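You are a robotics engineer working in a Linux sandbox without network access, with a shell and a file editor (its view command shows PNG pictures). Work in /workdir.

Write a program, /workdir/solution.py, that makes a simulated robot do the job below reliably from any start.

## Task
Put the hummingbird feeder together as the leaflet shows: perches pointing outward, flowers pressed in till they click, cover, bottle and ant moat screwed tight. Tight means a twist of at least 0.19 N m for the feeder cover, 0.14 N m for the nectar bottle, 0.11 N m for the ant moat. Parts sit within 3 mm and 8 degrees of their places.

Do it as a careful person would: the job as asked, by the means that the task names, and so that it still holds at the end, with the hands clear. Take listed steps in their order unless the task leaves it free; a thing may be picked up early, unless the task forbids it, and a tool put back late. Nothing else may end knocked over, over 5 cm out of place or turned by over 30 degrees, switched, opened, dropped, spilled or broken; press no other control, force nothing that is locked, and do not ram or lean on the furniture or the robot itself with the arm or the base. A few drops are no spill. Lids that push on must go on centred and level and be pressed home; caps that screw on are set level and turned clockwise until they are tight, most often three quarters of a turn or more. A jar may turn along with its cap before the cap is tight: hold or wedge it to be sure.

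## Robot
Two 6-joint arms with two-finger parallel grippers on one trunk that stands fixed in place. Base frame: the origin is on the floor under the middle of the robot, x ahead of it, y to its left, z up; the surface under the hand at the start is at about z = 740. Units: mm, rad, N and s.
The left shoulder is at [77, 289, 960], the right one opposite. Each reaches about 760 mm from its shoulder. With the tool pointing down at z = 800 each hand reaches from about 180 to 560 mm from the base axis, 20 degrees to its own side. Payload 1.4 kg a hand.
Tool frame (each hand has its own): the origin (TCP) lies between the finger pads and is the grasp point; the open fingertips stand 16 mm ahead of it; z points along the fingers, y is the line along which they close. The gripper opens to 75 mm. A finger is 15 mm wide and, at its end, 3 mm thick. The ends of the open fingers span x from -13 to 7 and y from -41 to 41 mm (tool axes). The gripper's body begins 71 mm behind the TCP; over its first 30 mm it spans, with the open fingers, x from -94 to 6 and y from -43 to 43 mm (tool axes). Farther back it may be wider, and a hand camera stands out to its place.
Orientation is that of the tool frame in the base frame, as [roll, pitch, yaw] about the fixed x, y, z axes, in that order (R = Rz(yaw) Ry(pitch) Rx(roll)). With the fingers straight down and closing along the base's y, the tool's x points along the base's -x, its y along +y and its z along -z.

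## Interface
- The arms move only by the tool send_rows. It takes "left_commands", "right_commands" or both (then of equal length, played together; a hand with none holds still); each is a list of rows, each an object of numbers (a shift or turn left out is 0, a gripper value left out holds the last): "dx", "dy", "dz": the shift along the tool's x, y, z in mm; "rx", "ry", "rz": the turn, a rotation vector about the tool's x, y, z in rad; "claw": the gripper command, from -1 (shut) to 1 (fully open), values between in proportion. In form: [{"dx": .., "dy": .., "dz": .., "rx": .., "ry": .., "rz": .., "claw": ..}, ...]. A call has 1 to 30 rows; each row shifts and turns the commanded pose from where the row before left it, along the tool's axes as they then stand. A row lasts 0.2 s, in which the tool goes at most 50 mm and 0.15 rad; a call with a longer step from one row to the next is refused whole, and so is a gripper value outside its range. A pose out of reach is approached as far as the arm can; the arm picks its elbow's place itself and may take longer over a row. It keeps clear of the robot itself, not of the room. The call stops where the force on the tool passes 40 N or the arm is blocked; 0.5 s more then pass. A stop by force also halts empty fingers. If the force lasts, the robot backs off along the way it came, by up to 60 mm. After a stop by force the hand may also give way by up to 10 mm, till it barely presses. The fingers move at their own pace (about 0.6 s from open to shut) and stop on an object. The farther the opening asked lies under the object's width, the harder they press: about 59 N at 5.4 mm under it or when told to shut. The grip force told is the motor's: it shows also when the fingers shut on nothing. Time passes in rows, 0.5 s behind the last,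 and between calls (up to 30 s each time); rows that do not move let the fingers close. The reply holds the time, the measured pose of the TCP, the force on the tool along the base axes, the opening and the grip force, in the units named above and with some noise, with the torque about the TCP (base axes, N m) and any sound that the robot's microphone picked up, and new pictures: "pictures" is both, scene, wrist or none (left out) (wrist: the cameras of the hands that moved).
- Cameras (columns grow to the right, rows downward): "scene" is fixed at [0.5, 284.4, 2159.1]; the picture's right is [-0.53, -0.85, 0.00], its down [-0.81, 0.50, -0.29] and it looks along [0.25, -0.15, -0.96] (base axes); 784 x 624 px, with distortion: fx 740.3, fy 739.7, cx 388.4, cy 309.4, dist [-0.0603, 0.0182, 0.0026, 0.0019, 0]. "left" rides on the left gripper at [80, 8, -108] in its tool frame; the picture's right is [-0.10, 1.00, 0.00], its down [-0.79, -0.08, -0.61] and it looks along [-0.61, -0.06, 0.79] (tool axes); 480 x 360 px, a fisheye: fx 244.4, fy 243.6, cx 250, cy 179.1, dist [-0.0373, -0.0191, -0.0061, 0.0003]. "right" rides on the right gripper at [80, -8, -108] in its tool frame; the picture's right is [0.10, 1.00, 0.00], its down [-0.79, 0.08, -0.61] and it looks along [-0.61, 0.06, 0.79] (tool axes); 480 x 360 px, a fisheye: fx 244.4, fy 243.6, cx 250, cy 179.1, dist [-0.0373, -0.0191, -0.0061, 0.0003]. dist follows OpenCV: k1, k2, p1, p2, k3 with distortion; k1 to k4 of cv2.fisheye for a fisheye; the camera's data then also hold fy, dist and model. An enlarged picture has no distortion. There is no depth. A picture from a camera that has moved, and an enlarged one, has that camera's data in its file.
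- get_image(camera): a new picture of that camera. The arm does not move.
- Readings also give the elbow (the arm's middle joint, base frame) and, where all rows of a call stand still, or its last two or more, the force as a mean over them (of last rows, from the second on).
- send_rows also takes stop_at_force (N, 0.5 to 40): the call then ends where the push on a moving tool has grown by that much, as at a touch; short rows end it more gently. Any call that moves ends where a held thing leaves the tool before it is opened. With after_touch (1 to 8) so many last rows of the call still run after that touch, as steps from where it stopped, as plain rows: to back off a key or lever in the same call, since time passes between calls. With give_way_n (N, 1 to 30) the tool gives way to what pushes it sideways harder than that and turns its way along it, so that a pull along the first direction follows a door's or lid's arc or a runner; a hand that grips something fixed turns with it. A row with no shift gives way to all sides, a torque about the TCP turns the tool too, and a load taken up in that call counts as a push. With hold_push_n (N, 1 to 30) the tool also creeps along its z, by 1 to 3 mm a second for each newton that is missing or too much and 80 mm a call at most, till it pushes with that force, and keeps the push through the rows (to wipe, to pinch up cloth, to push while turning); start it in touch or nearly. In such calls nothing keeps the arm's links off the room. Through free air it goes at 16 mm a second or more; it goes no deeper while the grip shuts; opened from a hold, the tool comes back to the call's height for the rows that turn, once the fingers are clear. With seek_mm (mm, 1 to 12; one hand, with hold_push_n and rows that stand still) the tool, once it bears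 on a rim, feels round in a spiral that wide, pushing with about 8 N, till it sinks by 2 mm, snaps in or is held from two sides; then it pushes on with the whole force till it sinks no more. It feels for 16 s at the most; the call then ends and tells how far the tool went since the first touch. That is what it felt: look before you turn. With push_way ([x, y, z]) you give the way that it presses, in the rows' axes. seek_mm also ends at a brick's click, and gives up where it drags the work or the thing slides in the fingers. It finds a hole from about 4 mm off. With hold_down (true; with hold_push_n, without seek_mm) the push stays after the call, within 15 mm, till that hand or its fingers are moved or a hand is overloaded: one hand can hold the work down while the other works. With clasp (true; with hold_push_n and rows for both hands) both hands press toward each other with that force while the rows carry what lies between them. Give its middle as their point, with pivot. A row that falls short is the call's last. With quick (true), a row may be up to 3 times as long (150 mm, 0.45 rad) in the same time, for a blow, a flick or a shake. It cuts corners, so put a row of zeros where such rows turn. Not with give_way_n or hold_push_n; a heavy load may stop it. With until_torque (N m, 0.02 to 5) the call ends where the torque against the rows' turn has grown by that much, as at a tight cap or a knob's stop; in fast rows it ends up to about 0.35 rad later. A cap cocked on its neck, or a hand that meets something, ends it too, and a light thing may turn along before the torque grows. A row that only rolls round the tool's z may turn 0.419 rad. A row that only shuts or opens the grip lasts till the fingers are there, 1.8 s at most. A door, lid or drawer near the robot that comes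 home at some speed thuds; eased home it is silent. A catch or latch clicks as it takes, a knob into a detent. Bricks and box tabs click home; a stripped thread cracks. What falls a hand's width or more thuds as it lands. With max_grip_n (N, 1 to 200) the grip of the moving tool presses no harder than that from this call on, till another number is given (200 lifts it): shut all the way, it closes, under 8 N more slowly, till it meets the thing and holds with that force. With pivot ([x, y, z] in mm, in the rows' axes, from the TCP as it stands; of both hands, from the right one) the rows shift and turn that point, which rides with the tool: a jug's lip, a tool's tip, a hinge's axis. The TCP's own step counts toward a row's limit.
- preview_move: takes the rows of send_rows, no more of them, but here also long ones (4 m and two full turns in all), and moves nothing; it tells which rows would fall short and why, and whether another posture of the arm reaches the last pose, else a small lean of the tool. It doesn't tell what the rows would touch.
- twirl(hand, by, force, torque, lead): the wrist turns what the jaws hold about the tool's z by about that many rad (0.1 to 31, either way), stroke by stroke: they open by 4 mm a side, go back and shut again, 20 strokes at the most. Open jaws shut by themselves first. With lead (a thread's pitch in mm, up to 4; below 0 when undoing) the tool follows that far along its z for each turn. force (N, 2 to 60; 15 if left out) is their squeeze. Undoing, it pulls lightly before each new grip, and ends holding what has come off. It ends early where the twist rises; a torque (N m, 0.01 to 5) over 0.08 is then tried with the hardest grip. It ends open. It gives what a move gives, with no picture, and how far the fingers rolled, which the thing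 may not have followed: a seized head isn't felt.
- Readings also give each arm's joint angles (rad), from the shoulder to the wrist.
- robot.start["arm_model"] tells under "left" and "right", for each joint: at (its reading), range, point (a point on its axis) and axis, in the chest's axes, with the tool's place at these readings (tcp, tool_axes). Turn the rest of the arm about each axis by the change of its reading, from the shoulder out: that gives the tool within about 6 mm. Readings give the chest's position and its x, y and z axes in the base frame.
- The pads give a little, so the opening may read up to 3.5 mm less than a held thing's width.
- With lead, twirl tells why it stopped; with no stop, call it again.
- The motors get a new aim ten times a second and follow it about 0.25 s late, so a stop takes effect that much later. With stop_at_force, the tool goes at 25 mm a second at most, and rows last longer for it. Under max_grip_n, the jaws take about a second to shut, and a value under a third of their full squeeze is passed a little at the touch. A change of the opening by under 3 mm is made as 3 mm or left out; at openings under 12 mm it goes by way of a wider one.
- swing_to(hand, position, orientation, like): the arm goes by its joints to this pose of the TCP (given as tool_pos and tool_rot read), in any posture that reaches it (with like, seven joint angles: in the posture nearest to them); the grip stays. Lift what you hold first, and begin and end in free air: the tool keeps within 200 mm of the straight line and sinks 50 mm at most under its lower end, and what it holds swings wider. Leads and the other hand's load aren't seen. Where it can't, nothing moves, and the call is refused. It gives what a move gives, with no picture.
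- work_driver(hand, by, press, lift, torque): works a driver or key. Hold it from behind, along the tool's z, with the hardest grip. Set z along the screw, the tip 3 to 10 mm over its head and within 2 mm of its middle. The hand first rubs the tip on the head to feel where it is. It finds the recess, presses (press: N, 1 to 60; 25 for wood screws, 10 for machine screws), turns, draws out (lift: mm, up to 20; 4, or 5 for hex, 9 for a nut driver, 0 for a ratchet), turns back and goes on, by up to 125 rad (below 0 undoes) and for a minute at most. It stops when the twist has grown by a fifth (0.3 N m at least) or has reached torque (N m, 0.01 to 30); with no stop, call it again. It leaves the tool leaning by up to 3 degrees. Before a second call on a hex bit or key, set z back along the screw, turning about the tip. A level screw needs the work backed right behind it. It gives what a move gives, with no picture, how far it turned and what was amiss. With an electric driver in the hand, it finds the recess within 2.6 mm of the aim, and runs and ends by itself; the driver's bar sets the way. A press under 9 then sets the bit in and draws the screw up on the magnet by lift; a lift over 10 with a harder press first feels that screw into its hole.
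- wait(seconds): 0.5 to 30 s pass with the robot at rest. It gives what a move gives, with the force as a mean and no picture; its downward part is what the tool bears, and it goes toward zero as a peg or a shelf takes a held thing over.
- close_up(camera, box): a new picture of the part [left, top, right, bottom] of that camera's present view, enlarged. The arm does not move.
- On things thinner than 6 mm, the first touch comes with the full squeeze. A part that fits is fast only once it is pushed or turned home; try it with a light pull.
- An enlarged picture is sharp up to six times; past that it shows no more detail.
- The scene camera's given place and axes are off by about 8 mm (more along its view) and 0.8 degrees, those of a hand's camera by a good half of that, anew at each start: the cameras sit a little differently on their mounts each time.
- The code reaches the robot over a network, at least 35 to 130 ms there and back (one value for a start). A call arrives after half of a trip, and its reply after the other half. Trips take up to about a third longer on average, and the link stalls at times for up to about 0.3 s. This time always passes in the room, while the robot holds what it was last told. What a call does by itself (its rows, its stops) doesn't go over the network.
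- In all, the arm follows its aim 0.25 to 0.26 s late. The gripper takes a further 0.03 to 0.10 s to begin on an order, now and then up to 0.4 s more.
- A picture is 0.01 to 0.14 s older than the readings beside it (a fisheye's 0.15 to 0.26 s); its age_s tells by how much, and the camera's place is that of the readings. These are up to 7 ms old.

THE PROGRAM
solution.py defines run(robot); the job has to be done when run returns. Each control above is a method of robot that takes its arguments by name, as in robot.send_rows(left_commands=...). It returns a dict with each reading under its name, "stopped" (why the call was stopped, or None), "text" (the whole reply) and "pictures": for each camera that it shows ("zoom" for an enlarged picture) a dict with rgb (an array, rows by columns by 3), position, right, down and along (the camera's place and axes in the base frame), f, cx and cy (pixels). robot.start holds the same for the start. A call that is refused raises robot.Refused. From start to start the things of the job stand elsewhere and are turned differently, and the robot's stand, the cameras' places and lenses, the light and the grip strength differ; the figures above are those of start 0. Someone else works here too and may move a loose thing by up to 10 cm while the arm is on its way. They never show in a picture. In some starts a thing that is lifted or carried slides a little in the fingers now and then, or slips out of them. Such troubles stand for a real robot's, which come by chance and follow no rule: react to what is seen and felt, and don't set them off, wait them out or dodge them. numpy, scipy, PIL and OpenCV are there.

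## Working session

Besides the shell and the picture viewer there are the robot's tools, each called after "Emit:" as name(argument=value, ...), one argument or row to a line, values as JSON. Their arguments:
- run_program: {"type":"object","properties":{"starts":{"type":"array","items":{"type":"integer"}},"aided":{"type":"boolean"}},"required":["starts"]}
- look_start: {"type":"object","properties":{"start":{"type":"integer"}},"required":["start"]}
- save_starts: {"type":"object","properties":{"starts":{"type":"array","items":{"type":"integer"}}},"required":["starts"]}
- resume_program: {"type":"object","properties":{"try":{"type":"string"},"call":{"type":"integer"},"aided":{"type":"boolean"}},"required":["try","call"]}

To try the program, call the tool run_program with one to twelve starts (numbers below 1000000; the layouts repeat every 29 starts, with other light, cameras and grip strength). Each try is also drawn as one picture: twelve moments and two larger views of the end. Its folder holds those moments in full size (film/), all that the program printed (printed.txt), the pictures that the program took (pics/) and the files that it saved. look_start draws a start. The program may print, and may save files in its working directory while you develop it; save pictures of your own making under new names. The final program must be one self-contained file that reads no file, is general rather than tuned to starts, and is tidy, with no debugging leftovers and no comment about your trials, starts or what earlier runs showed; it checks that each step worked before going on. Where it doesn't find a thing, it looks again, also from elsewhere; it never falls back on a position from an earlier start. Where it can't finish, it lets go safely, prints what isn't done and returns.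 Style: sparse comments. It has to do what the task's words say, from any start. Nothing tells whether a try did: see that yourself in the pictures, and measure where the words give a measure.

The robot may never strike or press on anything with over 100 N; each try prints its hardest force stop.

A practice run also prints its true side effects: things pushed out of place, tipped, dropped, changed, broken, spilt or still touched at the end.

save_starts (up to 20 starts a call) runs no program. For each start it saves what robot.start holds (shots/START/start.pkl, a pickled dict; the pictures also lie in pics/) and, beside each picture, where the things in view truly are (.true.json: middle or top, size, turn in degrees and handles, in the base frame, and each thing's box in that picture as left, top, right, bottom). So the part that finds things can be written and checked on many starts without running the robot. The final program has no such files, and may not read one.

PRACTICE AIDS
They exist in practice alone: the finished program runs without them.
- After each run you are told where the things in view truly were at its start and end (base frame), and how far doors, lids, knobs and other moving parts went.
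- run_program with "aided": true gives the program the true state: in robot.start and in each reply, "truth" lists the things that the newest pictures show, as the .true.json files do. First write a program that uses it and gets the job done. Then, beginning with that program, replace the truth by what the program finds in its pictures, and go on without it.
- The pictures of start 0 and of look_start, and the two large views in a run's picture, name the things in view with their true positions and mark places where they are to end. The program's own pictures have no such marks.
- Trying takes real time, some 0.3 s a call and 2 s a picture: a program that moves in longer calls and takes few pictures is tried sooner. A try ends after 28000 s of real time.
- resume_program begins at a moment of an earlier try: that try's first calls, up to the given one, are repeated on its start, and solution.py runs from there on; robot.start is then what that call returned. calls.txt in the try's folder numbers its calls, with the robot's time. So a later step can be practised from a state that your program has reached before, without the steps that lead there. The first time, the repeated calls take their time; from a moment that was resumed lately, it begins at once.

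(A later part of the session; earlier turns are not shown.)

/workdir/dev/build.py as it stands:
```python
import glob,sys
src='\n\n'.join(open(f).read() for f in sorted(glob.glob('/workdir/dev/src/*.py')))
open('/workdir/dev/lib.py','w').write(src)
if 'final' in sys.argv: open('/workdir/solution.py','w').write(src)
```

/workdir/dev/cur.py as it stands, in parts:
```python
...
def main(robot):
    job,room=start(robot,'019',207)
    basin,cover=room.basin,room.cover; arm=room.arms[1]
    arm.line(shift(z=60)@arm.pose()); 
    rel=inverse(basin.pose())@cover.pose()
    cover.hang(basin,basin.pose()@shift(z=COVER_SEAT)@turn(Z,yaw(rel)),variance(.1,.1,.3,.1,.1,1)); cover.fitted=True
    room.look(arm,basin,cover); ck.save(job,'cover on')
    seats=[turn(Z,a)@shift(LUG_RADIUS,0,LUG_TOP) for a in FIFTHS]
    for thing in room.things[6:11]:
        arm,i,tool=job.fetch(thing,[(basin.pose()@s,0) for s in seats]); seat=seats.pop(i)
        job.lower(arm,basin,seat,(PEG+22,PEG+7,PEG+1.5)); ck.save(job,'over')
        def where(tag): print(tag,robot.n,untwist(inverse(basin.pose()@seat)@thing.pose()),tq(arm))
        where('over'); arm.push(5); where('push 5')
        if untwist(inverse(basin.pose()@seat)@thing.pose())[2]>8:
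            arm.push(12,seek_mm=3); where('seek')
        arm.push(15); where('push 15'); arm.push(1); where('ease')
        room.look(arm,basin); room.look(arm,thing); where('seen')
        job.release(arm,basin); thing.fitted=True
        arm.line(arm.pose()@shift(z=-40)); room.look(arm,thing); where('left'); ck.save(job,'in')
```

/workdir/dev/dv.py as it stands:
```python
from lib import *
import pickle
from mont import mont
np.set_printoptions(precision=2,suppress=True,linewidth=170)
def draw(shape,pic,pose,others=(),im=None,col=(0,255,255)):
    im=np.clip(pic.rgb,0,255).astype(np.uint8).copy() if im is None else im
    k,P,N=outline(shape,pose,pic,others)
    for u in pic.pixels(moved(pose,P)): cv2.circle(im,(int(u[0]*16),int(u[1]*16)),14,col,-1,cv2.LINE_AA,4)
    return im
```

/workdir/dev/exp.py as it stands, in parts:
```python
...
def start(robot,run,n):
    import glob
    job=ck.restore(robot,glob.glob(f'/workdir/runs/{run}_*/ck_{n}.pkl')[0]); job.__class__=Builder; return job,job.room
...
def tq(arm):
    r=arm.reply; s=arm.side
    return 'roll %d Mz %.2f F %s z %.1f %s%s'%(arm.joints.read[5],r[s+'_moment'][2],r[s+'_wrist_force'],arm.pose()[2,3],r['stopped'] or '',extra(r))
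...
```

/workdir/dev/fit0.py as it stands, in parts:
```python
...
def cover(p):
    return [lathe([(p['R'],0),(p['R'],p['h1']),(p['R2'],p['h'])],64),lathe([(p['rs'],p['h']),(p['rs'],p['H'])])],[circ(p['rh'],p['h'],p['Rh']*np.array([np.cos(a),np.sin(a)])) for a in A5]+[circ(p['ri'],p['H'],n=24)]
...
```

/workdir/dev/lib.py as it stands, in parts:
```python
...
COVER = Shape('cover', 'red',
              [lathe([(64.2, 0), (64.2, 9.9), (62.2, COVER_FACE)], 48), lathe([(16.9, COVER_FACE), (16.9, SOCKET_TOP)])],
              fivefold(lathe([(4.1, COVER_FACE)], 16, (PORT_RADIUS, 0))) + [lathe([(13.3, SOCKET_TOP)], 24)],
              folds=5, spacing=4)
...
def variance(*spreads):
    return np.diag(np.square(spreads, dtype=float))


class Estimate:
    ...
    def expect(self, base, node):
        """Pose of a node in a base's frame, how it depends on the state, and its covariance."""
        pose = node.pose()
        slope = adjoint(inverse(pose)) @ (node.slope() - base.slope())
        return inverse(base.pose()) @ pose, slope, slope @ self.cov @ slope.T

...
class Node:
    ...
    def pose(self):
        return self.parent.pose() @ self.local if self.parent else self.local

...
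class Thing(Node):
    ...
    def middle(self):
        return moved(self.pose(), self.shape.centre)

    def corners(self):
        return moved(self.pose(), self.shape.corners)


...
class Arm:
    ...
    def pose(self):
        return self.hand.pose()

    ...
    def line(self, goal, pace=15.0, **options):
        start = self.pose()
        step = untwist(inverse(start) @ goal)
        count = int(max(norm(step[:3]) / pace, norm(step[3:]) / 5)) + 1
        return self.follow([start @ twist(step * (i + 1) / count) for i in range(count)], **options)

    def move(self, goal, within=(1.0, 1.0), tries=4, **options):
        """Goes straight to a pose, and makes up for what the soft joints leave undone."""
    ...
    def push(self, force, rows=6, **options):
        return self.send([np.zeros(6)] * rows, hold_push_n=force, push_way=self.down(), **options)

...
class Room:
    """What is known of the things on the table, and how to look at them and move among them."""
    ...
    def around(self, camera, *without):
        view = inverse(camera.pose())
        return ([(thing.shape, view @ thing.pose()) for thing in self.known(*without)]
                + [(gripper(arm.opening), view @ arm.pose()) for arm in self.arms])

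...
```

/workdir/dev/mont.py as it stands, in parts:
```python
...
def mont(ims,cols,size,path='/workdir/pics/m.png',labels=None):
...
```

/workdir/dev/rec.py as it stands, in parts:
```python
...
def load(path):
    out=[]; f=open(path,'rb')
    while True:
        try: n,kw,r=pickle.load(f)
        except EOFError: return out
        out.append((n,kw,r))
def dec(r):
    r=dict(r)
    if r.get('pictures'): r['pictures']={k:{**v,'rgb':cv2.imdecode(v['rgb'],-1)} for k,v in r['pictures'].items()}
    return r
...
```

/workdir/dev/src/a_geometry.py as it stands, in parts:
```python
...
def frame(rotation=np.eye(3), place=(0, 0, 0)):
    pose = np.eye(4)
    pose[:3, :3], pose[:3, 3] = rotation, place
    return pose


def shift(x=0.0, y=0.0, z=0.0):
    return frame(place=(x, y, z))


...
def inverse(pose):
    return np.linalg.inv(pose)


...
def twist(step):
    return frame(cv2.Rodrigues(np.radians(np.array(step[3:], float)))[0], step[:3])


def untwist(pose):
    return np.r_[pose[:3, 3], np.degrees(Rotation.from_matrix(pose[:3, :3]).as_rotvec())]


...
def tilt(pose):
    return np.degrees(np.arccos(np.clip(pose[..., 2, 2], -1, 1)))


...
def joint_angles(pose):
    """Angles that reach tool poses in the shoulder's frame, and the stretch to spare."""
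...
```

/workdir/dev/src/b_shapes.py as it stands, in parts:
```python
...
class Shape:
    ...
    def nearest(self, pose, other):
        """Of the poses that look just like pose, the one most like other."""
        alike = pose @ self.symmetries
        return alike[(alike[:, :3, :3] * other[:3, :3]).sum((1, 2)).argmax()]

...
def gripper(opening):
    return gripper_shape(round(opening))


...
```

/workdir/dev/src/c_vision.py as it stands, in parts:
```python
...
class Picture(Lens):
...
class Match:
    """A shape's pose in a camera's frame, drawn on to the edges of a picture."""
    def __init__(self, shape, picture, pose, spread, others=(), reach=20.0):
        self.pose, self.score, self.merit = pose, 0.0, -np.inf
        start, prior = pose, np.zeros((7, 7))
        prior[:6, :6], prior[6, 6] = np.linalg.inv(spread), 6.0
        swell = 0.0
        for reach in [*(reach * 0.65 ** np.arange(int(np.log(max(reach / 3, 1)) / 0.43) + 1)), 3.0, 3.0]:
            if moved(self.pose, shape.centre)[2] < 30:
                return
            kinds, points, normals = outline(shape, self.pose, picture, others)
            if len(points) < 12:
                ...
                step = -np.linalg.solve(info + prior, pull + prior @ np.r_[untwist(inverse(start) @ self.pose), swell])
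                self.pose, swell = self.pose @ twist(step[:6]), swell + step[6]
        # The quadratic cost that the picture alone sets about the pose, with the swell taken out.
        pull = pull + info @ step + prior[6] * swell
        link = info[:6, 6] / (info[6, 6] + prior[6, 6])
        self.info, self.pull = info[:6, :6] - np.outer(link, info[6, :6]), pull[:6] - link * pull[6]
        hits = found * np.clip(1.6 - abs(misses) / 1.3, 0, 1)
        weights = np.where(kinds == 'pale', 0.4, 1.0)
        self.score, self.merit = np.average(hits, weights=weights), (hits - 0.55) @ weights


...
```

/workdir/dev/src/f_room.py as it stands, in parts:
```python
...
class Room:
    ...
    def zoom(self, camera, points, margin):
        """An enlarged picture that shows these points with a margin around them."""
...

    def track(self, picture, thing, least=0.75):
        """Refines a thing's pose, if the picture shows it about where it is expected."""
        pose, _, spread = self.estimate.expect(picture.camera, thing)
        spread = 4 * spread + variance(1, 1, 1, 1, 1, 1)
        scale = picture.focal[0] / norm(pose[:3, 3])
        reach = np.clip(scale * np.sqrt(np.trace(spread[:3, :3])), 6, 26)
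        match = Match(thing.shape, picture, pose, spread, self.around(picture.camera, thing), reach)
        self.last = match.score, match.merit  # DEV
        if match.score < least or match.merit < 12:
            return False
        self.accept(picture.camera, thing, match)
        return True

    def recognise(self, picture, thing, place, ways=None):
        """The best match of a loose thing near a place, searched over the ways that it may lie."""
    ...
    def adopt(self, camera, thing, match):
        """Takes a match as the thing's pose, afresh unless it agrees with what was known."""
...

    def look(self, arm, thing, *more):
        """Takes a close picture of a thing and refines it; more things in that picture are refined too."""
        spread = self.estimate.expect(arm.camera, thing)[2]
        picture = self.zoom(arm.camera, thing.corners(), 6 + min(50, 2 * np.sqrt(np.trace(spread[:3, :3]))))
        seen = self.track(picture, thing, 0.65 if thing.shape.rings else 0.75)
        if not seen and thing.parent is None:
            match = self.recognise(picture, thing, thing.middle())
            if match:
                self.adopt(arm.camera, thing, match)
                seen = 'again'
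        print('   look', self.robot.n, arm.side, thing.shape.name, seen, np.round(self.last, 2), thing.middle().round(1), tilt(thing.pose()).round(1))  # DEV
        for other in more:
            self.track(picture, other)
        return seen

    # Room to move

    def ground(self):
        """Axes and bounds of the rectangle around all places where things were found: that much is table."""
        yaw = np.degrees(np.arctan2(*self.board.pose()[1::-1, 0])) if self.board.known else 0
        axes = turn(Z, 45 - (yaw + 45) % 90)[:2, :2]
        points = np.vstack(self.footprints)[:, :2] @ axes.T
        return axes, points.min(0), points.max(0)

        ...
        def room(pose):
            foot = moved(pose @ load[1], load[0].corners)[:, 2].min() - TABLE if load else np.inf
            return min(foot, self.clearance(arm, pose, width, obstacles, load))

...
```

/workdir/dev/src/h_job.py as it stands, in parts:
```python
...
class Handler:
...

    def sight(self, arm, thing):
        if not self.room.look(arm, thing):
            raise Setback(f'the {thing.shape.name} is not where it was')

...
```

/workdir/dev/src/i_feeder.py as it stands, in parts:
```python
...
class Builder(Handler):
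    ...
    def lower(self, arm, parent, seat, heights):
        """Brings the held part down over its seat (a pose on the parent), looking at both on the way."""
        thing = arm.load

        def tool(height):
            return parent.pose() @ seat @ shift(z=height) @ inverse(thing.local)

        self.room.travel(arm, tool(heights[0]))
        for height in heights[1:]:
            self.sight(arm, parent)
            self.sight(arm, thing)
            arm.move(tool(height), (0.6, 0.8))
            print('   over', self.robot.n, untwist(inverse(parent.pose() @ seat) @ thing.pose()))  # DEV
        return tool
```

Emit:
resume_program(
  try="019_start0",
  call=207,
)

```text
start 0: the program ran to its end; ended at 353 s after 20 calls; force stops 0; side effects: feeder perch1 is still touched; picture: runs/020_start0/film.png
truly, at the start (base frame, mm): feeder basin middle [478.0, -58.0, 754.0], turned 28.0 degrees; perch middle [257.0, 315.0, 746.0], turned 84.0 degrees; perch middle [253.0, 96.0, 746.0], turned -163.0 degrees; perch middle [328.0, 168.0, 754.0], turned -70.0 degrees; perch middle [314.0, -17.0, 746.0], turned 77.0 degrees; perch middle [562.0, 385.0, 746.0], turned 41.0 degrees; feeder cover middle [332.0, -322.0, 756.0], turned 85.0 degrees; feeding flower middle [482.0, 348.0, 750.0], turned -105.0 degrees; feeding flower middle [545.0, 152.0, 750.0], turned 124.0 degrees; feeding flower middle [277.0, 367.0, 750.0], turned 63.0 degrees; feeding flower middle [244.0, -76.0, 750.0], turned 86.0 degrees; feeding flower middle [531.0, 212.0, 750.0], turned 172.0 degrees; nectar bottle middle [539.0, -229.0, 827.0], turned -28.0 degrees; ant moat middle [548.0, -431.0, 762.0], turned -108.0 degrees; drying board middle [400.0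, 240.0, 750.0], turned -90.0 degrees; bottle block middle [563.0, -311.0, 755.0], turned -98.0 degrees
truly, at the end (base frame, mm): feeder basin middle [302.0, -164.0, 754.0], turned -40.0 degrees; perch middle [397.0, -141.0, 793.0], turned 13.0 degrees; perch middle [253.0, 96.0, 746.0], turned -163.0 degrees; perch middle [328.0, 168.0, 754.0], turned -70.0 degrees; perch middle [562.0, 385.0, 746.0], turned 41.0 degrees; feeder cover middle [305.0, -160.0, 776.0], turned 40.0 degrees; feeding flower middle [482.0, 348.0, 750.0], turned -105.0 degrees; feeding flower middle [545.0, 152.0, 750.0], turned 124.0 degrees; feeding flower middle [277.0, 367.0, 750.0], turned 63.0 degrees; feeding flower middle [531.0, 212.0, 750.0], turned 172.0 degrees; nectar bottle middle [539.0, -229.0, 827.0], turned -28.0 degrees; ant moat middle [548.0, -431.0, 762.0], turned -108.0 degrees; bottle block middle [563.0, -311.0, 755.0], turned -98.0 degrees; leaflet middle [751.0, -37.0, 873.0], turned -87.0 degrees; drying board middle [400.0, 240.0, 750.0], turned -90.0 degrees
cpu 2 calls 227 Traceback (most recent call last):
  File "/workdir/dev/exp.py", line 11, in run
    try: msg=cur.main(robot)
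             ~~~~~~~~^^^^^^^
  File "/workdir/dev/cur.py", line 12, in main
    job.lower(arm,basin,seat,(PEG+22,PEG+7,PEG+1.5)); ck.save(job,'over')
    ~~~~~~~~~^^^^^^^^^^^^^^^^^^^^^^^^^^^^^^^^^^^^^^^
  File "/workdir/dev/lib.py", line 1446, in lower
    self.sight(arm, thing)
    ~~~~~~~~~~^^^^^^^^^^^^
  File "/workdir/dev/lib.py", line 1327, in sight
    raise Setback(f'the {thing.shape.name} is not where it was')
lib.Setback: the perch is not where it was
```

```bash
cd /workdir/dev; ./lg "" 260| grep -v "look.*True" | head -90
```

```text
CHECKPOINT 209 cover on
 plan perch [('left', 'main', 7, 20, ([ 375., -144., 772.]), (1))]
 at 218 [ 0.04 -0.31 0.77 0.17 0.11 0.42] [-0.4, 0.1, 2.8]
 gripped perch 14.9 15 58.8
 in hand [ 1.8 -0.02 1. 0.26 -0.37 0.48]
 plan perch [('left', 'main', 8, 20, ([ 373., -144., 771.]), (1))]
 look 227 left perch False [0.66 9.91] [ 394.2 -142.8 793.2] 0.7
Traceback (most recent call last):
 File "/workdir/dev/exp.py", line 11, in run
 try: msg=cur.main(robot)
 ~~~~~~~~^^^^^^^
 File "/workdir/dev/cur.py", line 12, in main
 job.lower(arm,basin,seat,(PEG+22,PEG+7,PEG+1.5)); ck.save(job,'over')
 ~~~~~~~~~^^^^^^^^^^^^^^^^^^^^^^^^^^^^^^^^^^^^^^^
 File "/workdir/dev/lib.py", line 1446, in lower
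 self.sight(arm, thing)
 ~~~~~~~~~~^^^^^^^^^^^^
 File "/workdir/dev/lib.py", line 1327, in sight
 raise Setback(f'the {thing.shape.name} is not where it was')
lib.Setback: the perch is not where it was
```

```bash
cd /workdir/dev; ./lg | grep look; python calls.py 020 p 330 216 221 226 227
```

```text
 look 209 right basin True [ 1.54 0. 0.98 67.59] [ 308.6 -166.1 753.5] 0.0
 look 213 left perch True [ 9.45 0. 0.85 46.16] [252.7 311.7 746.1] 27.6
 look 216 left perch True [11.72 0. 0.85 43.15] [252.5 311.5 746.3] 27.8
 look 221 left perch True [ 1.41 0. 0.83 24.13] [254.2 311.2 770. ] 27.7
 look 226 left basin True [ 2.58 0. 0.96 19.6 ] [ 308.7 -166.3 753.5] 0.0
 look 227 left perch False [0.66 9.91] [ 394.2 -142.8 793.2] 0.7
```

View /workdir/pics/m.png

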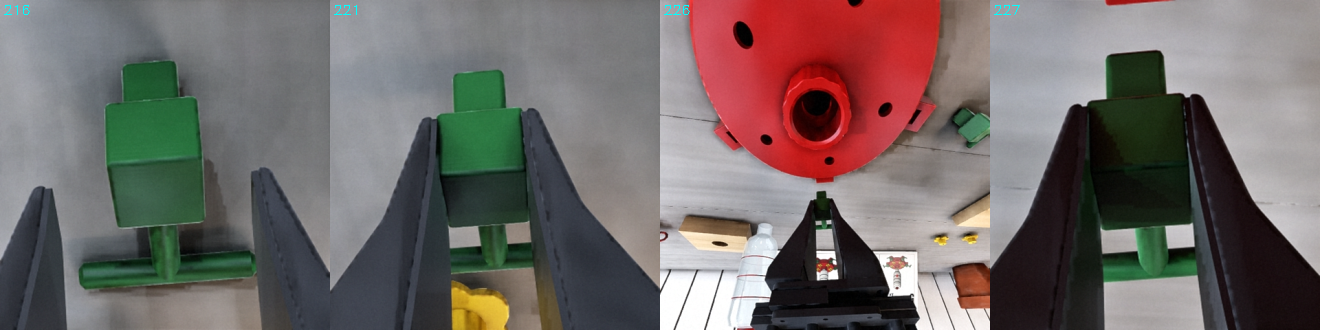

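```bash
cd /workdir/dev; python - <<'E'
p='src/c_vision.py'; s=open(p).read()
s=s.replace("self.pose, self.score, self.merit = pose, 0.0, -np.inf","self.pose, self.score, self.hits, self.merit = pose, 0.0, 0.0, -np.inf")
s=s.replace("self.score, self.merit = np.average(hits, weights=weights), (hits - 0.55) @ weights","self.score, self.hits, self.merit = np.average(hits, weights=weights), hits @ weights, (hits - 0.55) @ weights")
open(p,'w').write(s)
p='src/f_room.py'; s=open(p).read()
s=s.replace("    def track(self, picture, thing, least=0.75):","    def track(self, picture, thing):")
s=s.replace("        if match.score < least or match.merit < 12:\n","        if match.score < (0.55 if thing.parent else 0.65 if thing.shape.rings else 0.73) or match.hits < 22:\n")
a=s.index("    def look(self, arm"); b=s.index("    # Room to move")
s=s[:a]+'''    def look(self, arm, thing, points=None, margin=6):
        """Takes a close picture of a thing, or of points near it, and refines its pose."""
        spread = self.estimate.expect(arm.camera, thing)[2]
        margin += min(50, 2 * np.sqrt(np.trace(spread[:3, :3])))
        picture = self.zoom(arm.camera, thing.corners() if points is None else points, margin)
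        seen = self.track(picture, thing)
        if thing is self.basin and self.cover.fitted:
            print('      basin', seen, np.round(self.last, 2))  # DEV
            seen |= self.track(picture, self.cover)
        if not seen and thing.parent is None:
            match = self.recognise(picture, thing, thing.middle())
            if match:
                self.adopt(arm.camera, thing, match)
                seen = 'again'
        print('   look', self.robot.n, arm.side, thing.shape.name, seen, np.round(self.last, 2), thing.middle().round(1), tilt(thing.pose()).round(1))  # DEV
        return seen

'''+s[b:]
open(p,'w').write(s)
p='src/h_job.py'; s=open(p).read()
s=s.replace('''    def sight(self, arm, thing):
        if not self.room.look(arm, thing):''','''    def sight(self, arm, thing, *focus):
        if not self.room.look(arm, thing, *focus):''')
open(p,'w').write(s)
p='src/i_feeder.py'; s=open(p).read()
s=s.replace('''            self.sight(arm, parent)
''','''            self.sight(arm, self.room.basin, (parent.pose() @ seat)[None, :3, 3], 80 if thing.shape is COVER else 50)
''')
open(p,'w').write(s)
E
python build.py; sed -i 's/room.look(arm,basin,cover); ck/room.look(arm,basin); ck/' cur.py
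```

```text
(no output)
```

Emit:
resume_program(
  try="019_start0",
  call=207,
)

```text
start 0: the program ran to its end; ended at 441 s after 68 calls; force stops 0; side effects: none; picture: runs/021_start0/film.png
truly, at the start (base frame, mm): feeder basin middle [478.0, -58.0, 754.0], turned 28.0 degrees; perch middle [257.0, 315.0, 746.0], turned 84.0 degrees; perch middle [253.0, 96.0, 746.0], turned -163.0 degrees; perch middle [328.0, 168.0, 754.0], turned -70.0 degrees; perch middle [314.0, -17.0, 746.0], turned 77.0 degrees; perch middle [562.0, 385.0, 746.0], turned 41.0 degrees; feeder cover middle [332.0, -322.0, 756.0], turned 85.0 degrees; feeding flower middle [482.0, 348.0, 750.0], turned -105.0 degrees; feeding flower middle [545.0, 152.0, 750.0], turned 124.0 degrees; feeding flower middle [277.0, 367.0, 750.0], turned 63.0 degrees; feeding flower middle [244.0, -76.0, 750.0], turned 86.0 degrees; feeding flower middle [531.0, 212.0, 750.0], turned 172.0 degrees; nectar bottle middle [539.0, -229.0, 827.0], turned -28.0 degrees; ant moat middle [548.0, -431.0, 762.0], turned -108.0 degrees; drying board middle [400.0, 240.0, 750.0], turned -90.0 degrees; bottle block middle [563.0, -311.0, 755.0], turned -98.0 degrees
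truly, at the end (base frame, mm): feeder basin middle [302.0, -164.0, 754.0], turned -40.0 degrees; perch middle [395.0, -140.0, 753.0], turned 5.0 degrees; perch middle [253.0, 96.0, 746.0], turned -163.0 degrees; perch middle [328.0, 168.0, 754.0], turned -70.0 degrees; perch middle [314.0, -17.0, 746.0], turned 77.0 degrees; perch middle [562.0, 385.0, 746.0], turned 41.0 degrees; feeder cover middle [305.0, -160.0, 776.0], turned 40.0 degrees; feeding flower middle [482.0, 348.0, 750.0], turned -105.0 degrees; feeding flower middle [545.0, 152.0, 750.0], turned 124.0 degrees; feeding flower middle [277.0, 367.0, 750.0], turned 63.0 degrees; feeding flower middle [247.0, 5.0, 750.0], turned 95.0 degrees; feeding flower middle [531.0, 212.0, 750.0], turned 172.0 degrees; nectar bottle middle [539.0, -229.0, 827.0], turned -28.0 degrees; ant moat middle [548.0, -431.0, 762.0], turned -108.0 degrees; drying board middle [400.0, 240.0, 750.0], turned -90.0 degrees; bottle block middle [563.0, -311.0, 755.0], turned -98.0 degrees
cpu 7 calls 275 Traceback (most recent call last):
  File "/workdir/dev/exp.py", line 11, in run
    try: msg=cur.main(robot)
             ~~~~~~~~^^^^^^^
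  File "/workdir/dev/cur.py", line 11, in main
    arm,i,tool=job.fetch(thing,[(basin.pose()@s,0) for s in seats]); seat=seats.pop(i)
               ~~~~~~~~~^^^^^^^^^^^^^^^^^^^^^^^^^^^^^^^^^^^^^^^^^^^
  File "/workdir/dev/lib.py", line 1386, in fetch
    self.pick(arm, thing, grip, take)
    ~~~~~~~~~^^^^^^^^^^^^^^^^^^^^^^^^
  File "/workdir/dev/lib.py", line 1338, in pick
    self.sight(arm, thing)
    ~~~~~~~~~~^^^^^^^^^^^^
  File "/workdir/dev/lib.py", line 1329, in sight
    raise Setback(f'the {thing.shape.name} is not where it was')
lib.Setback: the perch is not where it was
```

```bash
cd /workdir/dev; ./lg "" 260| grep -v "look.*True\|basin True\|gripped\| at " | head -90
```

```text
CHECKPOINT 209 cover on
 plan perch [('left', 'main', 7, 20, ([ 375., -144., 772.]), (1))]
 in hand [ 1.28 0.05 1.26 -0.62 -0.88 -0.47]
 plan perch [('left', 'main', 8, 8, ([367., 51., 768.]), None), ('right', 'main', 17, 10, ([ 377., -144., 773.]), (1))]
 plan perch [('right', 'main', 18, 10, ([ 377., -144., 773.]), (1))]
 in hand [ 0.6 0.25 4.05 -0.75 -0.53 0.12]
 plan perch [('right', 'main', 18, 9, ([ 376., -144., 769.]), (1))]
 basin False [0.93 5.29]
 over 253 [ 0.24 -1.32 17.77 -0.15 -0.09 -0.16]
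 basin False [ 0. -inf]
 over 259 [-0.87 -0.24 13.3 -0.17 0.43 0.05]
CHECKPOINT 259 over
over 259 [-0.87 -0.24 13.3 -0.17 0.43 0.05] roll 15 Mz 0.03 F [2.8, 1.5, 9.3] z 782.1 
push 5 260 [-0.82 -0.13 13.31 -0.06 0.31 -0.05] roll 15 Mz 0.06 F [-2.0, -1.3, 7.4] z 782.1 
seek 261 [-0.81 -1.98 13.37 1.6 -0.73 -0.25] roll 14 Mz 0.04 F [3.3, 1.5, 9.9] z 782.1 the right tool went since the first touch: [0.0, -0.5, 0.0]
push 15 262 [-1.35 -1.94 12.33 1.58 -0.91 -0.25] roll 14 Mz 0.00 F [-0.7, -0.1, 17.8] z 781.1 
ease 263 [-0.57 -1.37 13.88 1.57 -1.13 -0.25] roll 14 Mz 0.03 F [0.2, 0.4, 1.2] z 782.6 
 look 265 right perch False [ 0.51 -3.59] [ 393.7 -141.1 770.1] 2.0
seen 265 [ 0.12 -1.69 13.98 1.62 -1.12 -0.37] roll 14 Mz 0.03 F [0.2, 0.4, 1.2] z 782.7 
 look 268 right perch False [ 0.1 -60.8] [ 391.4 -144.5 769.8] 1.3
left 268 [-2.95 -4.37 13.79 1.09 -0.6 -0.59] roll 14 Mz 0.00 F [1.2, -0.4, -2.6] z 819.3 
CHECKPOINT 268 in
 plan perch [('left', 'main', 34, 30, ([ 343., -221., 771.]), (0))]
 look 272 left perch again [32.86 0. 0.84 44.24] [324.8 166.2 754.6] 4.2
 look 275 left perch False [ 0.65 14.55 1.38] [324.8 166.2 754.6] 4.2
Traceback (most recent call last):
 File "/workdir/dev/exp.py", line 11, in run
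 try: msg=cur.main(robot)
 ~~~~~~~~^^^^^^^
 File "/workdir/dev/cur.py", line 11, in main
 arm,i,tool=job.fetch(thing,[(basin.pose()@s,0) for s in seats]); seat=seats.pop(i)
 ~~~~~~~~~^^^^^^^^^^^^^^^^^^^^^^^^^^^^^^^^^^^^^^^^^^^
 File "/workdir/dev/lib.py", line 1386, in fetch
 self.pick(arm, thing, grip, take)
 ~~~~~~~~~^^^^^^^^^^^^^^^^^^^^^^^^
 File "/workdir/dev/lib.py", line 1338, in pick
 self.sight(arm, thing)
 ~~~~~~~~~~^^^^^^^^^^^^
 File "/workdir/dev/lib.py", line 1329, in sight
 raise Setback(f'the {thing.shape.name} is not where it was')
lib.Setback: the perch is not where it was
```

```bash
cd /workdir/dev; ./lg | sed -n '18,45p' | grep "look\|gripped\| at"; python calls.py 021 p 330 239 242 248 254 255 265 268 275
```

```text
 look 245 right perch True [ 0.42 0. 0.76 22.56] [377.4 43.9 770.9] 27.4
 look 248 right basin True [ 3.52 0. 1. 41.51] [ 309. -166.3 753.5] 0.0
 look 249 right perch True [27.29 0. 0.7 15.9 ] [ 392.3 -139.1 790.8] 0.7
 look 254 right basin True [ 4.99 0. 1. 37.75] [ 308.9 -166.2 753.5] 0.0
 look 255 right perch True [14.09 0. 0.57 1.73] [ 394.6 -140.8 773.9] 0.2
 look 264 right basin True [ 2.55 0. 0.99 138.75] [ 308.8 -166.1 753.5] 0.0
 look 265 right perch False [ 0.51 -3.59] [ 393.7 -141.1 770.1] 2.0
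 look 268 right perch False [ 0.1 -60.8] [ 391.4 -144.5 769.8] 1.3
 look 272 left perch again [32.86 0. 0.84 44.24] [324.8 166.2 754.6] 4.2
 look 275 left perch False [ 0.65 14.55 1.38] [324.8 166.2 754.6] 4.2Traceback (most recent call last):
  File "/workdir/dev/calls.py", line 24, in <module>
    if sys.argv[2]=='p': pics(p,[int(a) for a in sys.argv[4:]],4,int(sys.argv[3]))
                         ~~~~^^^^^^^^^^^^^^^^^^^^^^^^^^^^^^^^^^^^^^^^^^^^^^^^^^^^^
  File "/workdir/dev/calls.py", line 21, in pics
    ims=[list(dec(L[n-off][2])['pictures'].values())[0]['rgb'] for n in ns]; mont(ims,min(cols,len(ims)),size,labels=ns)
         ~~~~~~~~~~~~~~~~~~~~~~~~~~~~~~~~~~~~~~~~~~~^^^
IndexError: list index out of range
```

View /workdir/pics/m.png

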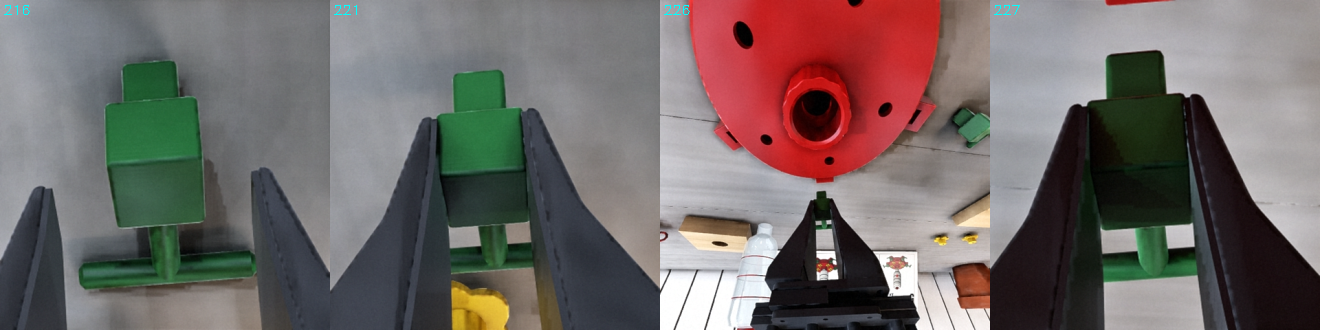

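```bash
cd /workdir/dev; python - <<'E'
p='calls.py'; s=open(p).read()
s=s.replace("    ims=[list(dec","    has=[i+off for i,(n,k,r) in enumerate(L) if n in('close_up','get_image')]; ns=[min(has,key=lambda h:abs(h-n)) for n in ns]\n    import os; ov=lambda n:path.replace('rec.pkl',f'ov_{n}.jpg')\n    ims=[cv2.imread(ov(n))[...,::-1] if os.path.exists(ov(n)) else list(dec")
open(p,'w').write(s)
E
cat >> exp.py <<'E'
_track=Room.track; _adopt=Room.adopt; _snap=Room.snap; _look=Room.look
def snap(self,*a,**k):
    p=_snap(self,*a,**k); Room.pic=p; return p
def look(self,arm,thing,*a,**k):
    r=_look(self,arm,thing,*a,**k); p=Room.pic; im=None
    try:
        for t in [thing]+([self.cover] if thing is self.basin and self.cover.fitted else []):
            im=draw(t.shape,p,inverse(p.camera.pose())@t.pose(),self.around(p.camera,t),im)
        cv2.imwrite(f'ov_{self.robot.n}.jpg',im[...,::-1])
    except Exception as e: print('overlay',e)
    return r
Room.snap=snap; Room.look=look
E
python calls.py 021 p 330 239 245 248 254 255 265 268 275
```

```text
(no output)
```

View /workdir/pics/m.png

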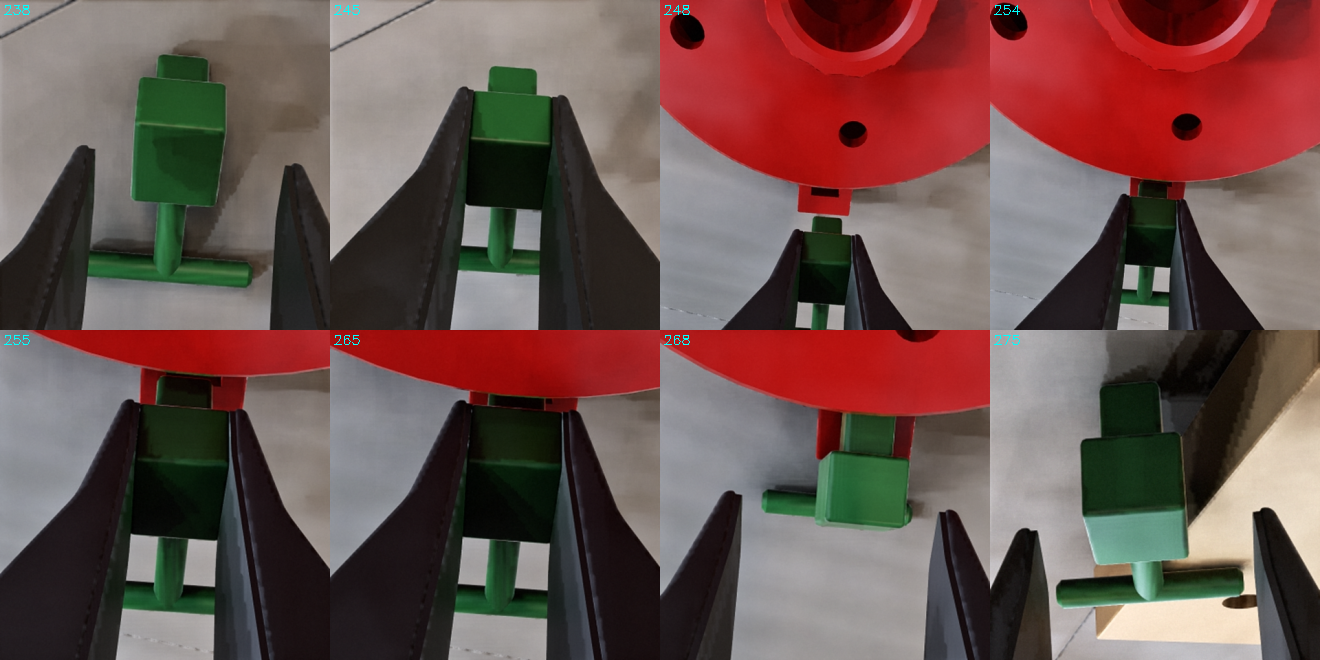

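```bash
cd /workdir/dev; cat >> calls.py <<'E'
def picture(run,n,room,side):
    p=glob.glob(f'/workdir/runs/{run}*/rec.pkl')[0]; L=load(p)
    try: off=int(open(p.replace('rec.pkl','offset')).read())
    except Exception: off=0
    cam=room.scene if side=='scene' else room.arms[side=='right'].camera
    return Picture(list(dec(L[n-off][2])['pictures'].values())[0],cam,cam.balance)
E
cat > t10.py <<'E'
from exp import *
from calls import picture
job,room=start(None,'021',259); arm=room.arms[1]; t=arm.load
ims=[]
for n in (245,249,255):
    pic=picture('021',n,room,'right'); pose=inverse(arm.camera.pose())@t.pose(); oth=[(gripper(arm.opening),inverse(arm.camera.local))]
    im=draw(PERCH,pic,pose,oth)
    m=Match(PERCH,pic,pose,variance(4,4,4,3,3,3),oth,20); print(n,pic.focal,m.score,m.hits,untwist(inverse(pose)@m.pose),np.sqrt(np.diag(np.linalg.inv(m.info+np.eye(6)*1e-3))))
    ims.append(draw(PERCH,pic,m.pose,oth,im,(255,0,255))[40:440,60:420])
print(pic.rgb[130:330:14,235].round())
mont(ims,3,(450,500))
E
OMP_NUM_THREADS=1 python t10.py
```

```text
245 [1153.2 1153.2] 0.7454181057138152 78.2689010999506 [-0.26  0.25  0.21 -0.61  0.2  -0.41] [0.29 0.03 0.31 0.22 0.19 0.11]
249 [1301. 1301.] 0.7014660395226645 73.65393414987977 [ 0.42 -0.02 -0.37  0.69 -0.02  0.3 ] [0.27 0.04 0.29 0.21 0.16 0.11]
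255 [1319.5 1319.5] 0.5341488270956353 56.08562684504171 [ 0.38 -0.29 -0.44  0.23 -0.13  0.42] [0.49 0.04 0.5  0.23 0.26 0.13]
[[24. 39. 19.]
 [25. 42. 19.]
 [26. 42. 19.]
 [27. 44. 20.]
 [26. 49. 24.]
 [ 8. 31.  9.]
 [ 7. 19.  7.]
 [ 4.  9.  3.]
 [ 5.  8.  4.]
 [ 4.  6.  4.]
 [ 6.  7.  5.]
 [ 8.  9.  7.]
 [11. 15. 11.]
 [34. 75. 45.]
 [40. 96. 56.]]
```

View /workdir/pics/m.png

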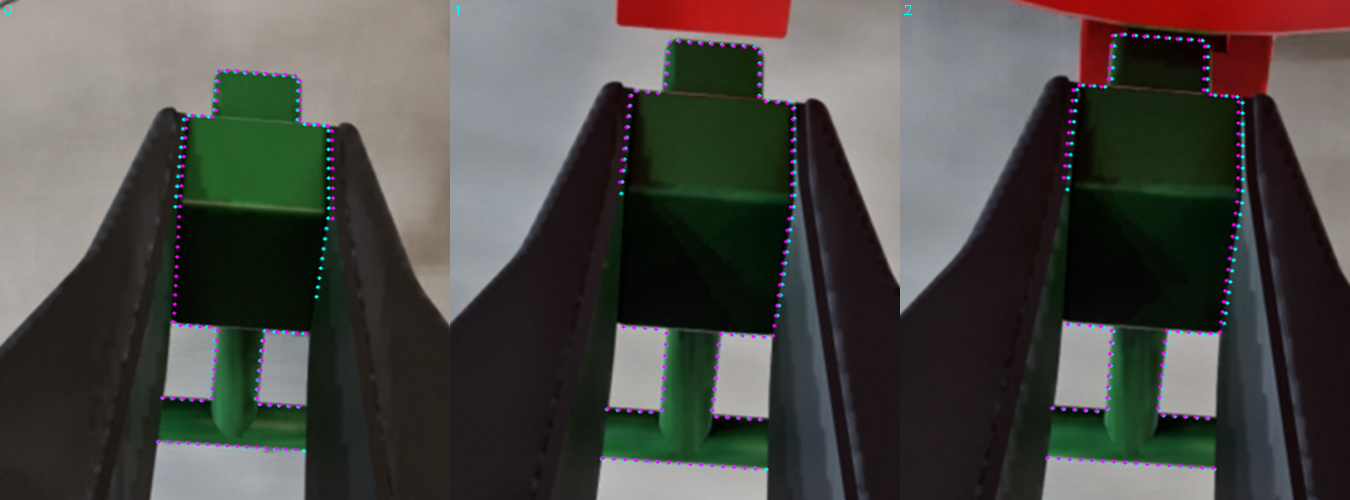

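```bash
cd /workdir/dev; ./lg 021 | grep " at \|gripped"; cat > cur.py <<'E'
from exp import *
def main(robot):
    job,room=start(robot,'021',259)
    basin,cover=room.basin,room.cover; arm=room.arms[1]; thing=arm.load
    seat=BASIN.nearest(np.eye(4),inverse(basin.pose())@thing.pose())@shift(LUG_RADIUS,0,LUG_TOP)
    def rel(): return untwist(inverse(basin.pose()@seat)@thing.pose())
    def where(tag): print(tag,robot.n,'t',arm.reply['time_s'],rel(),tq(arm).replace('the right tool went since the first touch',''))
    def tool(x,y,z): return basin.pose()@seat@shift(x,y,z)@inverse(thing.local)
    for x,y,sk,f in ((0,0,6,10),(-2,0,6,10),(2,0,6,10),(0,2,6,10),(-2,-2,9,10),(1,1,9,10),(-1.5,0,0,5),(-2.5,0,0,5)):
        arm.push(1,3); arm.line(shift(z=20-rel()[2])@arm.pose())
        room.look(arm,basin,(basin.pose()@seat)[None,:3,3],50)
        arm.move(tool(x,y,16),(0.5,0.8)); where(f'== {x},{y},{sk}')
        arm.push(4); where('touch')
        if sk and rel()[2]>9: arm.push(f,seek_mm=sk); where('seek')
        room.zoom(arm.camera,thing.corners(),8)
E
```

```text
 at 218 [-0.1 0.2 0.69 0.17 0.28 0.15] [-1.4, -0.1, 1.8]
 gripped perch 15.1 15 58.7
 at 242 [ 0.41 -2.65 2.95 0.68 0.19 0.16] [6.3, 4.5, -1.4]
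 gripped perch 15.1 15 59.1
```

Emit:
resume_program(
  try="021_start0",
  call=259,
)

```text
start 0: the program ran to its end; ended at 574 s after 75 calls; force stops 0; side effects: feeder perch1 is still touched; picture: runs/022_start0/film.png
truly, at the start (base frame, mm): feeder basin middle [478.0, -58.0, 754.0], turned 28.0 degrees; perch middle [257.0, 315.0, 746.0], turned 84.0 degrees; perch middle [253.0, 96.0, 746.0], turned -163.0 degrees; perch middle [328.0, 168.0, 754.0], turned -70.0 degrees; perch middle [314.0, -17.0, 746.0], turned 77.0 degrees; perch middle [562.0, 385.0, 746.0], turned 41.0 degrees; feeder cover middle [332.0, -322.0, 756.0], turned 85.0 degrees; feeding flower middle [482.0, 348.0, 750.0], turned -105.0 degrees; feeding flower middle [545.0, 152.0, 750.0], turned 124.0 degrees; feeding flower middle [277.0, 367.0, 750.0], turned 63.0 degrees; feeding flower middle [244.0, -76.0, 750.0], turned 86.0 degrees; feeding flower middle [531.0, 212.0, 750.0], turned 172.0 degrees; nectar bottle middle [539.0, -229.0, 827.0], turned -28.0 degrees; ant moat middle [548.0, -431.0, 762.0], turned -108.0 degrees; drying board middle [400.0, 240.0, 750.0], turned -90.0 degrees; bottle block middle [563.0, -311.0, 755.0], turned -98.0 degrees
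truly, at the end (base frame, mm): feeder basin middle [302.0, -151.0, 754.0], turned -31.0 degrees; perch middle [405.0, -132.0, 767.0], turned 13.0 degrees; perch middle [253.0, 96.0, 746.0], turned -163.0 degrees; perch middle [328.0, 168.0, 754.0], turned -70.0 degrees; perch middle [314.0, -17.0, 746.0], turned 77.0 degrees; perch middle [562.0, 385.0, 746.0], turned 41.0 degrees; feeder cover middle [305.0, -146.0, 776.0], turned 49.0 degrees; feeding flower middle [482.0, 348.0, 750.0], turned -105.0 degrees; feeding flower middle [545.0, 152.0, 750.0], turned 124.0 degrees; feeding flower middle [277.0, 367.0, 750.0], turned 63.0 degrees; feeding flower middle [247.0, 5.0, 750.0], turned 95.0 degrees; feeding flower middle [531.0, 212.0, 750.0], turned 172.0 degrees; nectar bottle middle [539.0, -229.0, 827.0], turned -28.0 degrees; ant moat middle [548.0, -431.0, 762.0], turned -108.0 degrees; bottle block middle [563.0, -311.0, 755.0], turned -98.0 degrees; drying board middle [400.0, 240.0, 750.0], turned -90.0 degrees
cpu 8 calls 334 None
```

```bash
cd /workdir/dev; ./lg "" 260| grep -v "basin True\|basin False" | head -90
```

```text
== 0,0,6 266 t 410.6 [ 0.69 0.33 16.25 -0.02 0.4 -0.1 ] roll 15 Mz 0.03 F [-4.4, -1.0, 1.1] z 785.1 
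touch 267 t 412.4 [-1.85 -0.15 9.71 -0.01 1.08 -0.21] roll 15 Mz 0.06 F [-0.9, 0.4, 3.0] z 778.5 
seek 268 t 430.1 [ 1.74 2.35 1.83 0.06 3.25 -0.37] roll 15 Mz 0.00 F [-7.0, -1.6, 9.9] z 770.7 : [2.6, 4.1, 0.4]
 look 272 right basin again [ 0.03 0. 0.94 34.94] [ 320.6 -158.4 753.7] 0.0
== -2,0,6 276 t 439.6 [-1.51 0.12 15.96 -0.11 -0.31 0.07] roll 16 Mz 0.01 F [5.2, 0.9, -2.4] z 784.9 
touch 277 t 441.4 [-2.45 0.34 12.07 -0.16 -0.26 0.06] roll 16 Mz 0.05 F [-0.5, -1.0, 5.3] z 781.0 
seek 278 t 444.7 [-2.34 0.12 1.67 -0.15 -0.09 0.06] roll 16 Mz 0.00 F [-0.5, 0.6, 5.6] z 770.6 stopped in row 6 (right hand): it sank and bears again, or is held from two sides; the commanded pose is now the measured one: [-0.2, 0.2, -10.5] | stopped in row 6 
== 2,0,6 286 t 453.2 [ 1.44 -0.63 15.38 -0.01 0.21 -0.09] roll 16 Mz -0.02 F [0.8, 0.2, 0.7] z 784.4 
touch 287 t 455.0 [-0.43 -1.06 12.92 -0.1 0.56 -0.1 ] roll 16 Mz 0.00 F [-0.3, 0.3, 8.2] z 781.9 
seek 288 t 471.8 [-2.85 4.21 12.45 -1.94 -2.16 0.67] roll 16 Mz 0.04 F [-0.3, -4.4, 10.3] z 781.3 : [-2.2, 2.7, -0.2]
== 0,2,6 296 t 480.9 [-0.23 1.99 15.82 -0.01 0.14 0.19] roll 16 Mz 0.00 F [-3.4, -1.7, 0.7] z 784.8 
touch 297 t 482.6 [ 0.28 2.31 12.92 -0.01 0.14 0.19] roll 16 Mz 0.00 F [-4.6, -2.3, 8.3] z 781.9 
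seek 298 t 499.4 [ 1.99 3.64 13.02 -0.82 1.28 0.19] roll 16 Mz -0.08 F [-5.0, -2.6, 10.1] z 782.0 : [0.4, 3.1, 0.2]
== -2,-2,9 306 t 508.7 [-0.42 -1.04 16.49 0.2 -0.49 0.34] roll 15 Mz -0.02 F [-4.4, -2.2, 1.1] z 785.4 
touch 307 t 510.5 [-1.65 -1.3 13.01 0.12 -0.08 0.32] roll 15 Mz -0.02 F [-1.0, -0.6, 8.7] z 782.0 
seek 308 t 527.3 [-4.08 3.76 12.62 -1.67 -3.09 0.98] roll 16 Mz 0.07 F [-0.7, -4.5, 10.9] z 781.5 : [-2.7, 3.0, 0.0]
== 1,1,9 316 t 536.5 [-1.27 0.89 14.98 0.02 0.42 0.07] roll 16 Mz -0.03 F [3.3, 1.2, -0.7] z 784.0 
touch 317 t 538.3 [-1.01 0.31 9.65 -0.11 0.32 0.05] roll 16 Mz -0.01 F [0.0, 0.3, 1.8] z 778.6 
seek 318 t 556.1 [-3.36 3.28 1.11 -1.14 -1.75 0.79] roll 16 Mz 0.08 F [-1.7, -5.3, 12.5] z 770.0 : [-0.5, 0.9, 0.2]
== -1.5,0,0 326 t 565.4 [-2.89 0.3 14.9 -0.1 0.49 0.17] roll 15 Mz -0.03 F [2.7, 1.0, -0.4] z 783.9 
touch 327 t 567.1 [-3.22 -0.21 9.26 -0. 0.31 0.18] roll 15 Mz -0.03 F [-0.5, -0.6, 2.2] z 778.2 
== -2.5,0,0 332 t 572.1 [-2.89 0.06 16.25 0.1 0.19 0.31] roll 15 Mz -0.02 F [-1.1, 0.1, -2.5] z 785.2 
touch 333 t 574.1 [-3.12 -0.12 12.06 -0.06 0.31 0.17] roll 15 Mz -0.04 F [0.0, 0.7, 1.6] z 781.0 
```

```bash
cd /workdir/dev; cat > t11.py <<'E'
from exp import *
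def rd(r,s): return frame(Rotation.from_euler('xyz',r[s+'_tool_rot']).as_matrix(),r[s+'_tool_pos'])
L=load('../runs/014_start0/rec.pkl')[:56]+load('../runs/016_start0/rec.pkl')[1:]+load('../runs/017_start0/rec.pkl')[1:23]
s='right'; sh=inverse(shift(60,-300,960)); cmd=rd(L[0][2],s); q0=joint_angles(sh@cmd)[0]; c0=q0
for i,(n,kw,r) in enumerate(L):
    if n!='send_rows' or s+'_commands' not in kw: continue
    for row in kw[s+'_commands']:
        v=np.array([row.get(k,0) for k in ROW_KEYS]); v[3:]=np.degrees(v[3:]); cmd=cmd@twist(v)
    c=joint_angles(sh@cmd)[0]; q=joint_angles(sh@rd(r,s))[0]
    if 56<=i<=96 or i>=120: print(i,'dc',(c-c0).round(2),'dq',(q-q0).round(2),'e',(c-q).round(2))
    c0,q0=c,q
E
OMP_NUM_THREADS=1 python t11.py | sed 's/  */ /g' | awk 'NR<=14 || NR>36'
```

```text
56 dc [ 33.29 21.42 13.83 -25.16 0.04 10.56] dq [ 33.47 20.87 14.05 -24.32 -0.38 10.55] e [-0.16 0.11 -0.08 -0.36 0.08 0.42]
57 dc [-0.53 0.6 -0.1 -0.74 0.55 -0.28] dq [-0.51 0.46 -0. -0.91 0.38 0.01] e [-0.18 0.24 -0.17 -0.19 0.25 0.13]
59 dc [-0.12 4.03 2.57 -6.38 0.34 -0.28] dq [-0.43 3.85 2.64 -6.6 0.02 -0.03] e [ 0.13 0.43 -0.24 0.03 0.57 -0.12]
60 dc [ 0.41 0.23 -0.11 0.27 0.33 -0.17] dq [ 0.3 0.58 -0.21 0.07 0.45 -0.11] e [ 0.24 0.08 -0.14 0.23 0.46 -0.18]
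61 dc [ 0.12 -0.34 0.1 0.2 -0.11 -0.06] dq [ 0.21 -0.1 -0.03 0.01 0.02 0.04] e [ 0.15 -0.16 -0.02 0.42 0.32 -0.27]
63 dc [ 0.08 2.77 1.46 -4.1 -0.06 -0.02] dq [ 0.04 2.49 1.58 -3.44 -0.06 -0.08] e [ 0.19 0.11 -0.14 -0.24 0.32 -0.21]
64 dc [ 0.09 0.34 -0.29 -0.49 -0.01 0.13] dq [ 0.15 0.53 -0.6 -0.16 0.04 0.04] e [ 0.14 -0.08 0.17 -0.58 0.27 -0.11]
65 dc [0. 0. 0. 0. 0. 0.] dq [ 0.03 -0.05 0.05 -0.1 0.08 0.03] e [ 0.11 -0.02 0.12 -0.48 0.19 -0.14]
66 dc [ 0.01 -3.81 -1.46 5.25 -0. 0.01] dq [-0.03 -3.35 -1.3 4.24 -0.04 -0.02] e [ 0.14 -0.49 -0.04 0.53 0.23 -0.11]
68 dc [-10.98 -0.63 1.5 -0.33 0.14 -3.45] dq [-10.97 -0.52 1.11 -0.05 0.11 -3.35] e [ 0.14 -0.6 0.36 0.25 0.26 -0.21]
69 dc [ 0.05 2.49 1.56 -4.01 0.03 -0.05] dq [-0.01 2.08 1.48 -3.43 0.11 -0.13] e [ 0.2 -0.19 0.43 -0.33 0.18 -0.13]
70 dc [ 0.07 0.42 0.04 -0.56 -0.08 0.09] dq [ 0.09 0.39 0.08 -0.48 -0.06 -0.02] e [ 0.18 -0.15 0.39 -0.41 0.16 -0.02]
71 dc [-0.02 0.76 0.18 -1.03 -0.02 0.11] dq [ 0.05 0.64 0.02 -0.54 0.04 0.11] e [ 0.11 -0.03 0.55 -0.89 0.1 -0.02]
72 dc [0. 0. 0. 0. 0. 0.] dq [-0.04 -0.1 0.58 -0.72 -0.02 -0.1 ] e [ 0.15 0.07 -0.03 -0.17 0.12 0.08]
126 dc [0. 0. 0. 0. 0. 0.] dq [-0.12 0.2 -0.28 0.25 -0.02 -0.01] e [ 0.22 -0.07 0.44 -0.72 0.34 -0.02]
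127 dc [ 0.04 -3.91 -1.45 5.35 -0. 0.04] dq [ 0.06 -3.67 -1.1 4.07 -0.02 -0.05] e [ 0.2 -0.31 0.09 0.56 0.36 0.06]
129 dc [38.69 -6.32 0.75 6.26 -0.53 42.65] dq [38.47 -6.14 0.65 6.46 -0.26 41.87] e [ 0.42 -0.48 0.18 0.35 0.09 0.85]
132 dc [ 0.51 2.09 1.03 -3.32 -0.01 1.28] dq [ 0.7 1.5 1.1 -2.74 0.01 1.39] e [ 0.24 0.1 0.11 -0.23 0.07 0.74]
133 dc [-0.09 0.56 -0.06 -0.64 -0.07 0. ] dq [-0.09 0.62 -0.02 -0.57 -0.05 0.03] e [ 0.23 0.04 0.07 -0.31 0.05 0.72]
134 dc [-0. -0.06 -0.04 -0.08 -0.02 -0.02] dq [ 0.09 0. -0.11 -0.08 0.06 -0.01] e [ 0.14 -0.02 0.15 -0.3 -0.03 0.71]
137 dc [-0.06 0.83 0.63 -1.53 -0.07 -0.15] dq [-0.11 1.02 0.32 -1.18 -0.02 0. ] e [ 0.18 -0.2 0.46 -0.65 -0.09 0.56]
138 dc [ 0.1 -0.06 0.12 -0.2 -0.1 -0.02] dq [ 0.08 -0.1 0.53 -0.54 -0.03 -0.02] e [ 0.2 -0.16 0.05 -0.31 -0.17 0.56]
139 dc [ 0.01 0.04 -0.4 0.34 -0.08 -0. ] dq [-0.02 0.11 -0.29 0.13 -0.04 -0.02] e [ 0.24 -0.23 -0.06 -0.1 -0.21 0.58]
140 dc [ 0.04 -0.07 -0.12 0.21 -0.04 0.02] dq [ 0.1 -0.09 -0.06 -0.02 0.01 0.11] e [ 0.18 -0.21 -0.12 0.13 -0.26 0.5 ]
```

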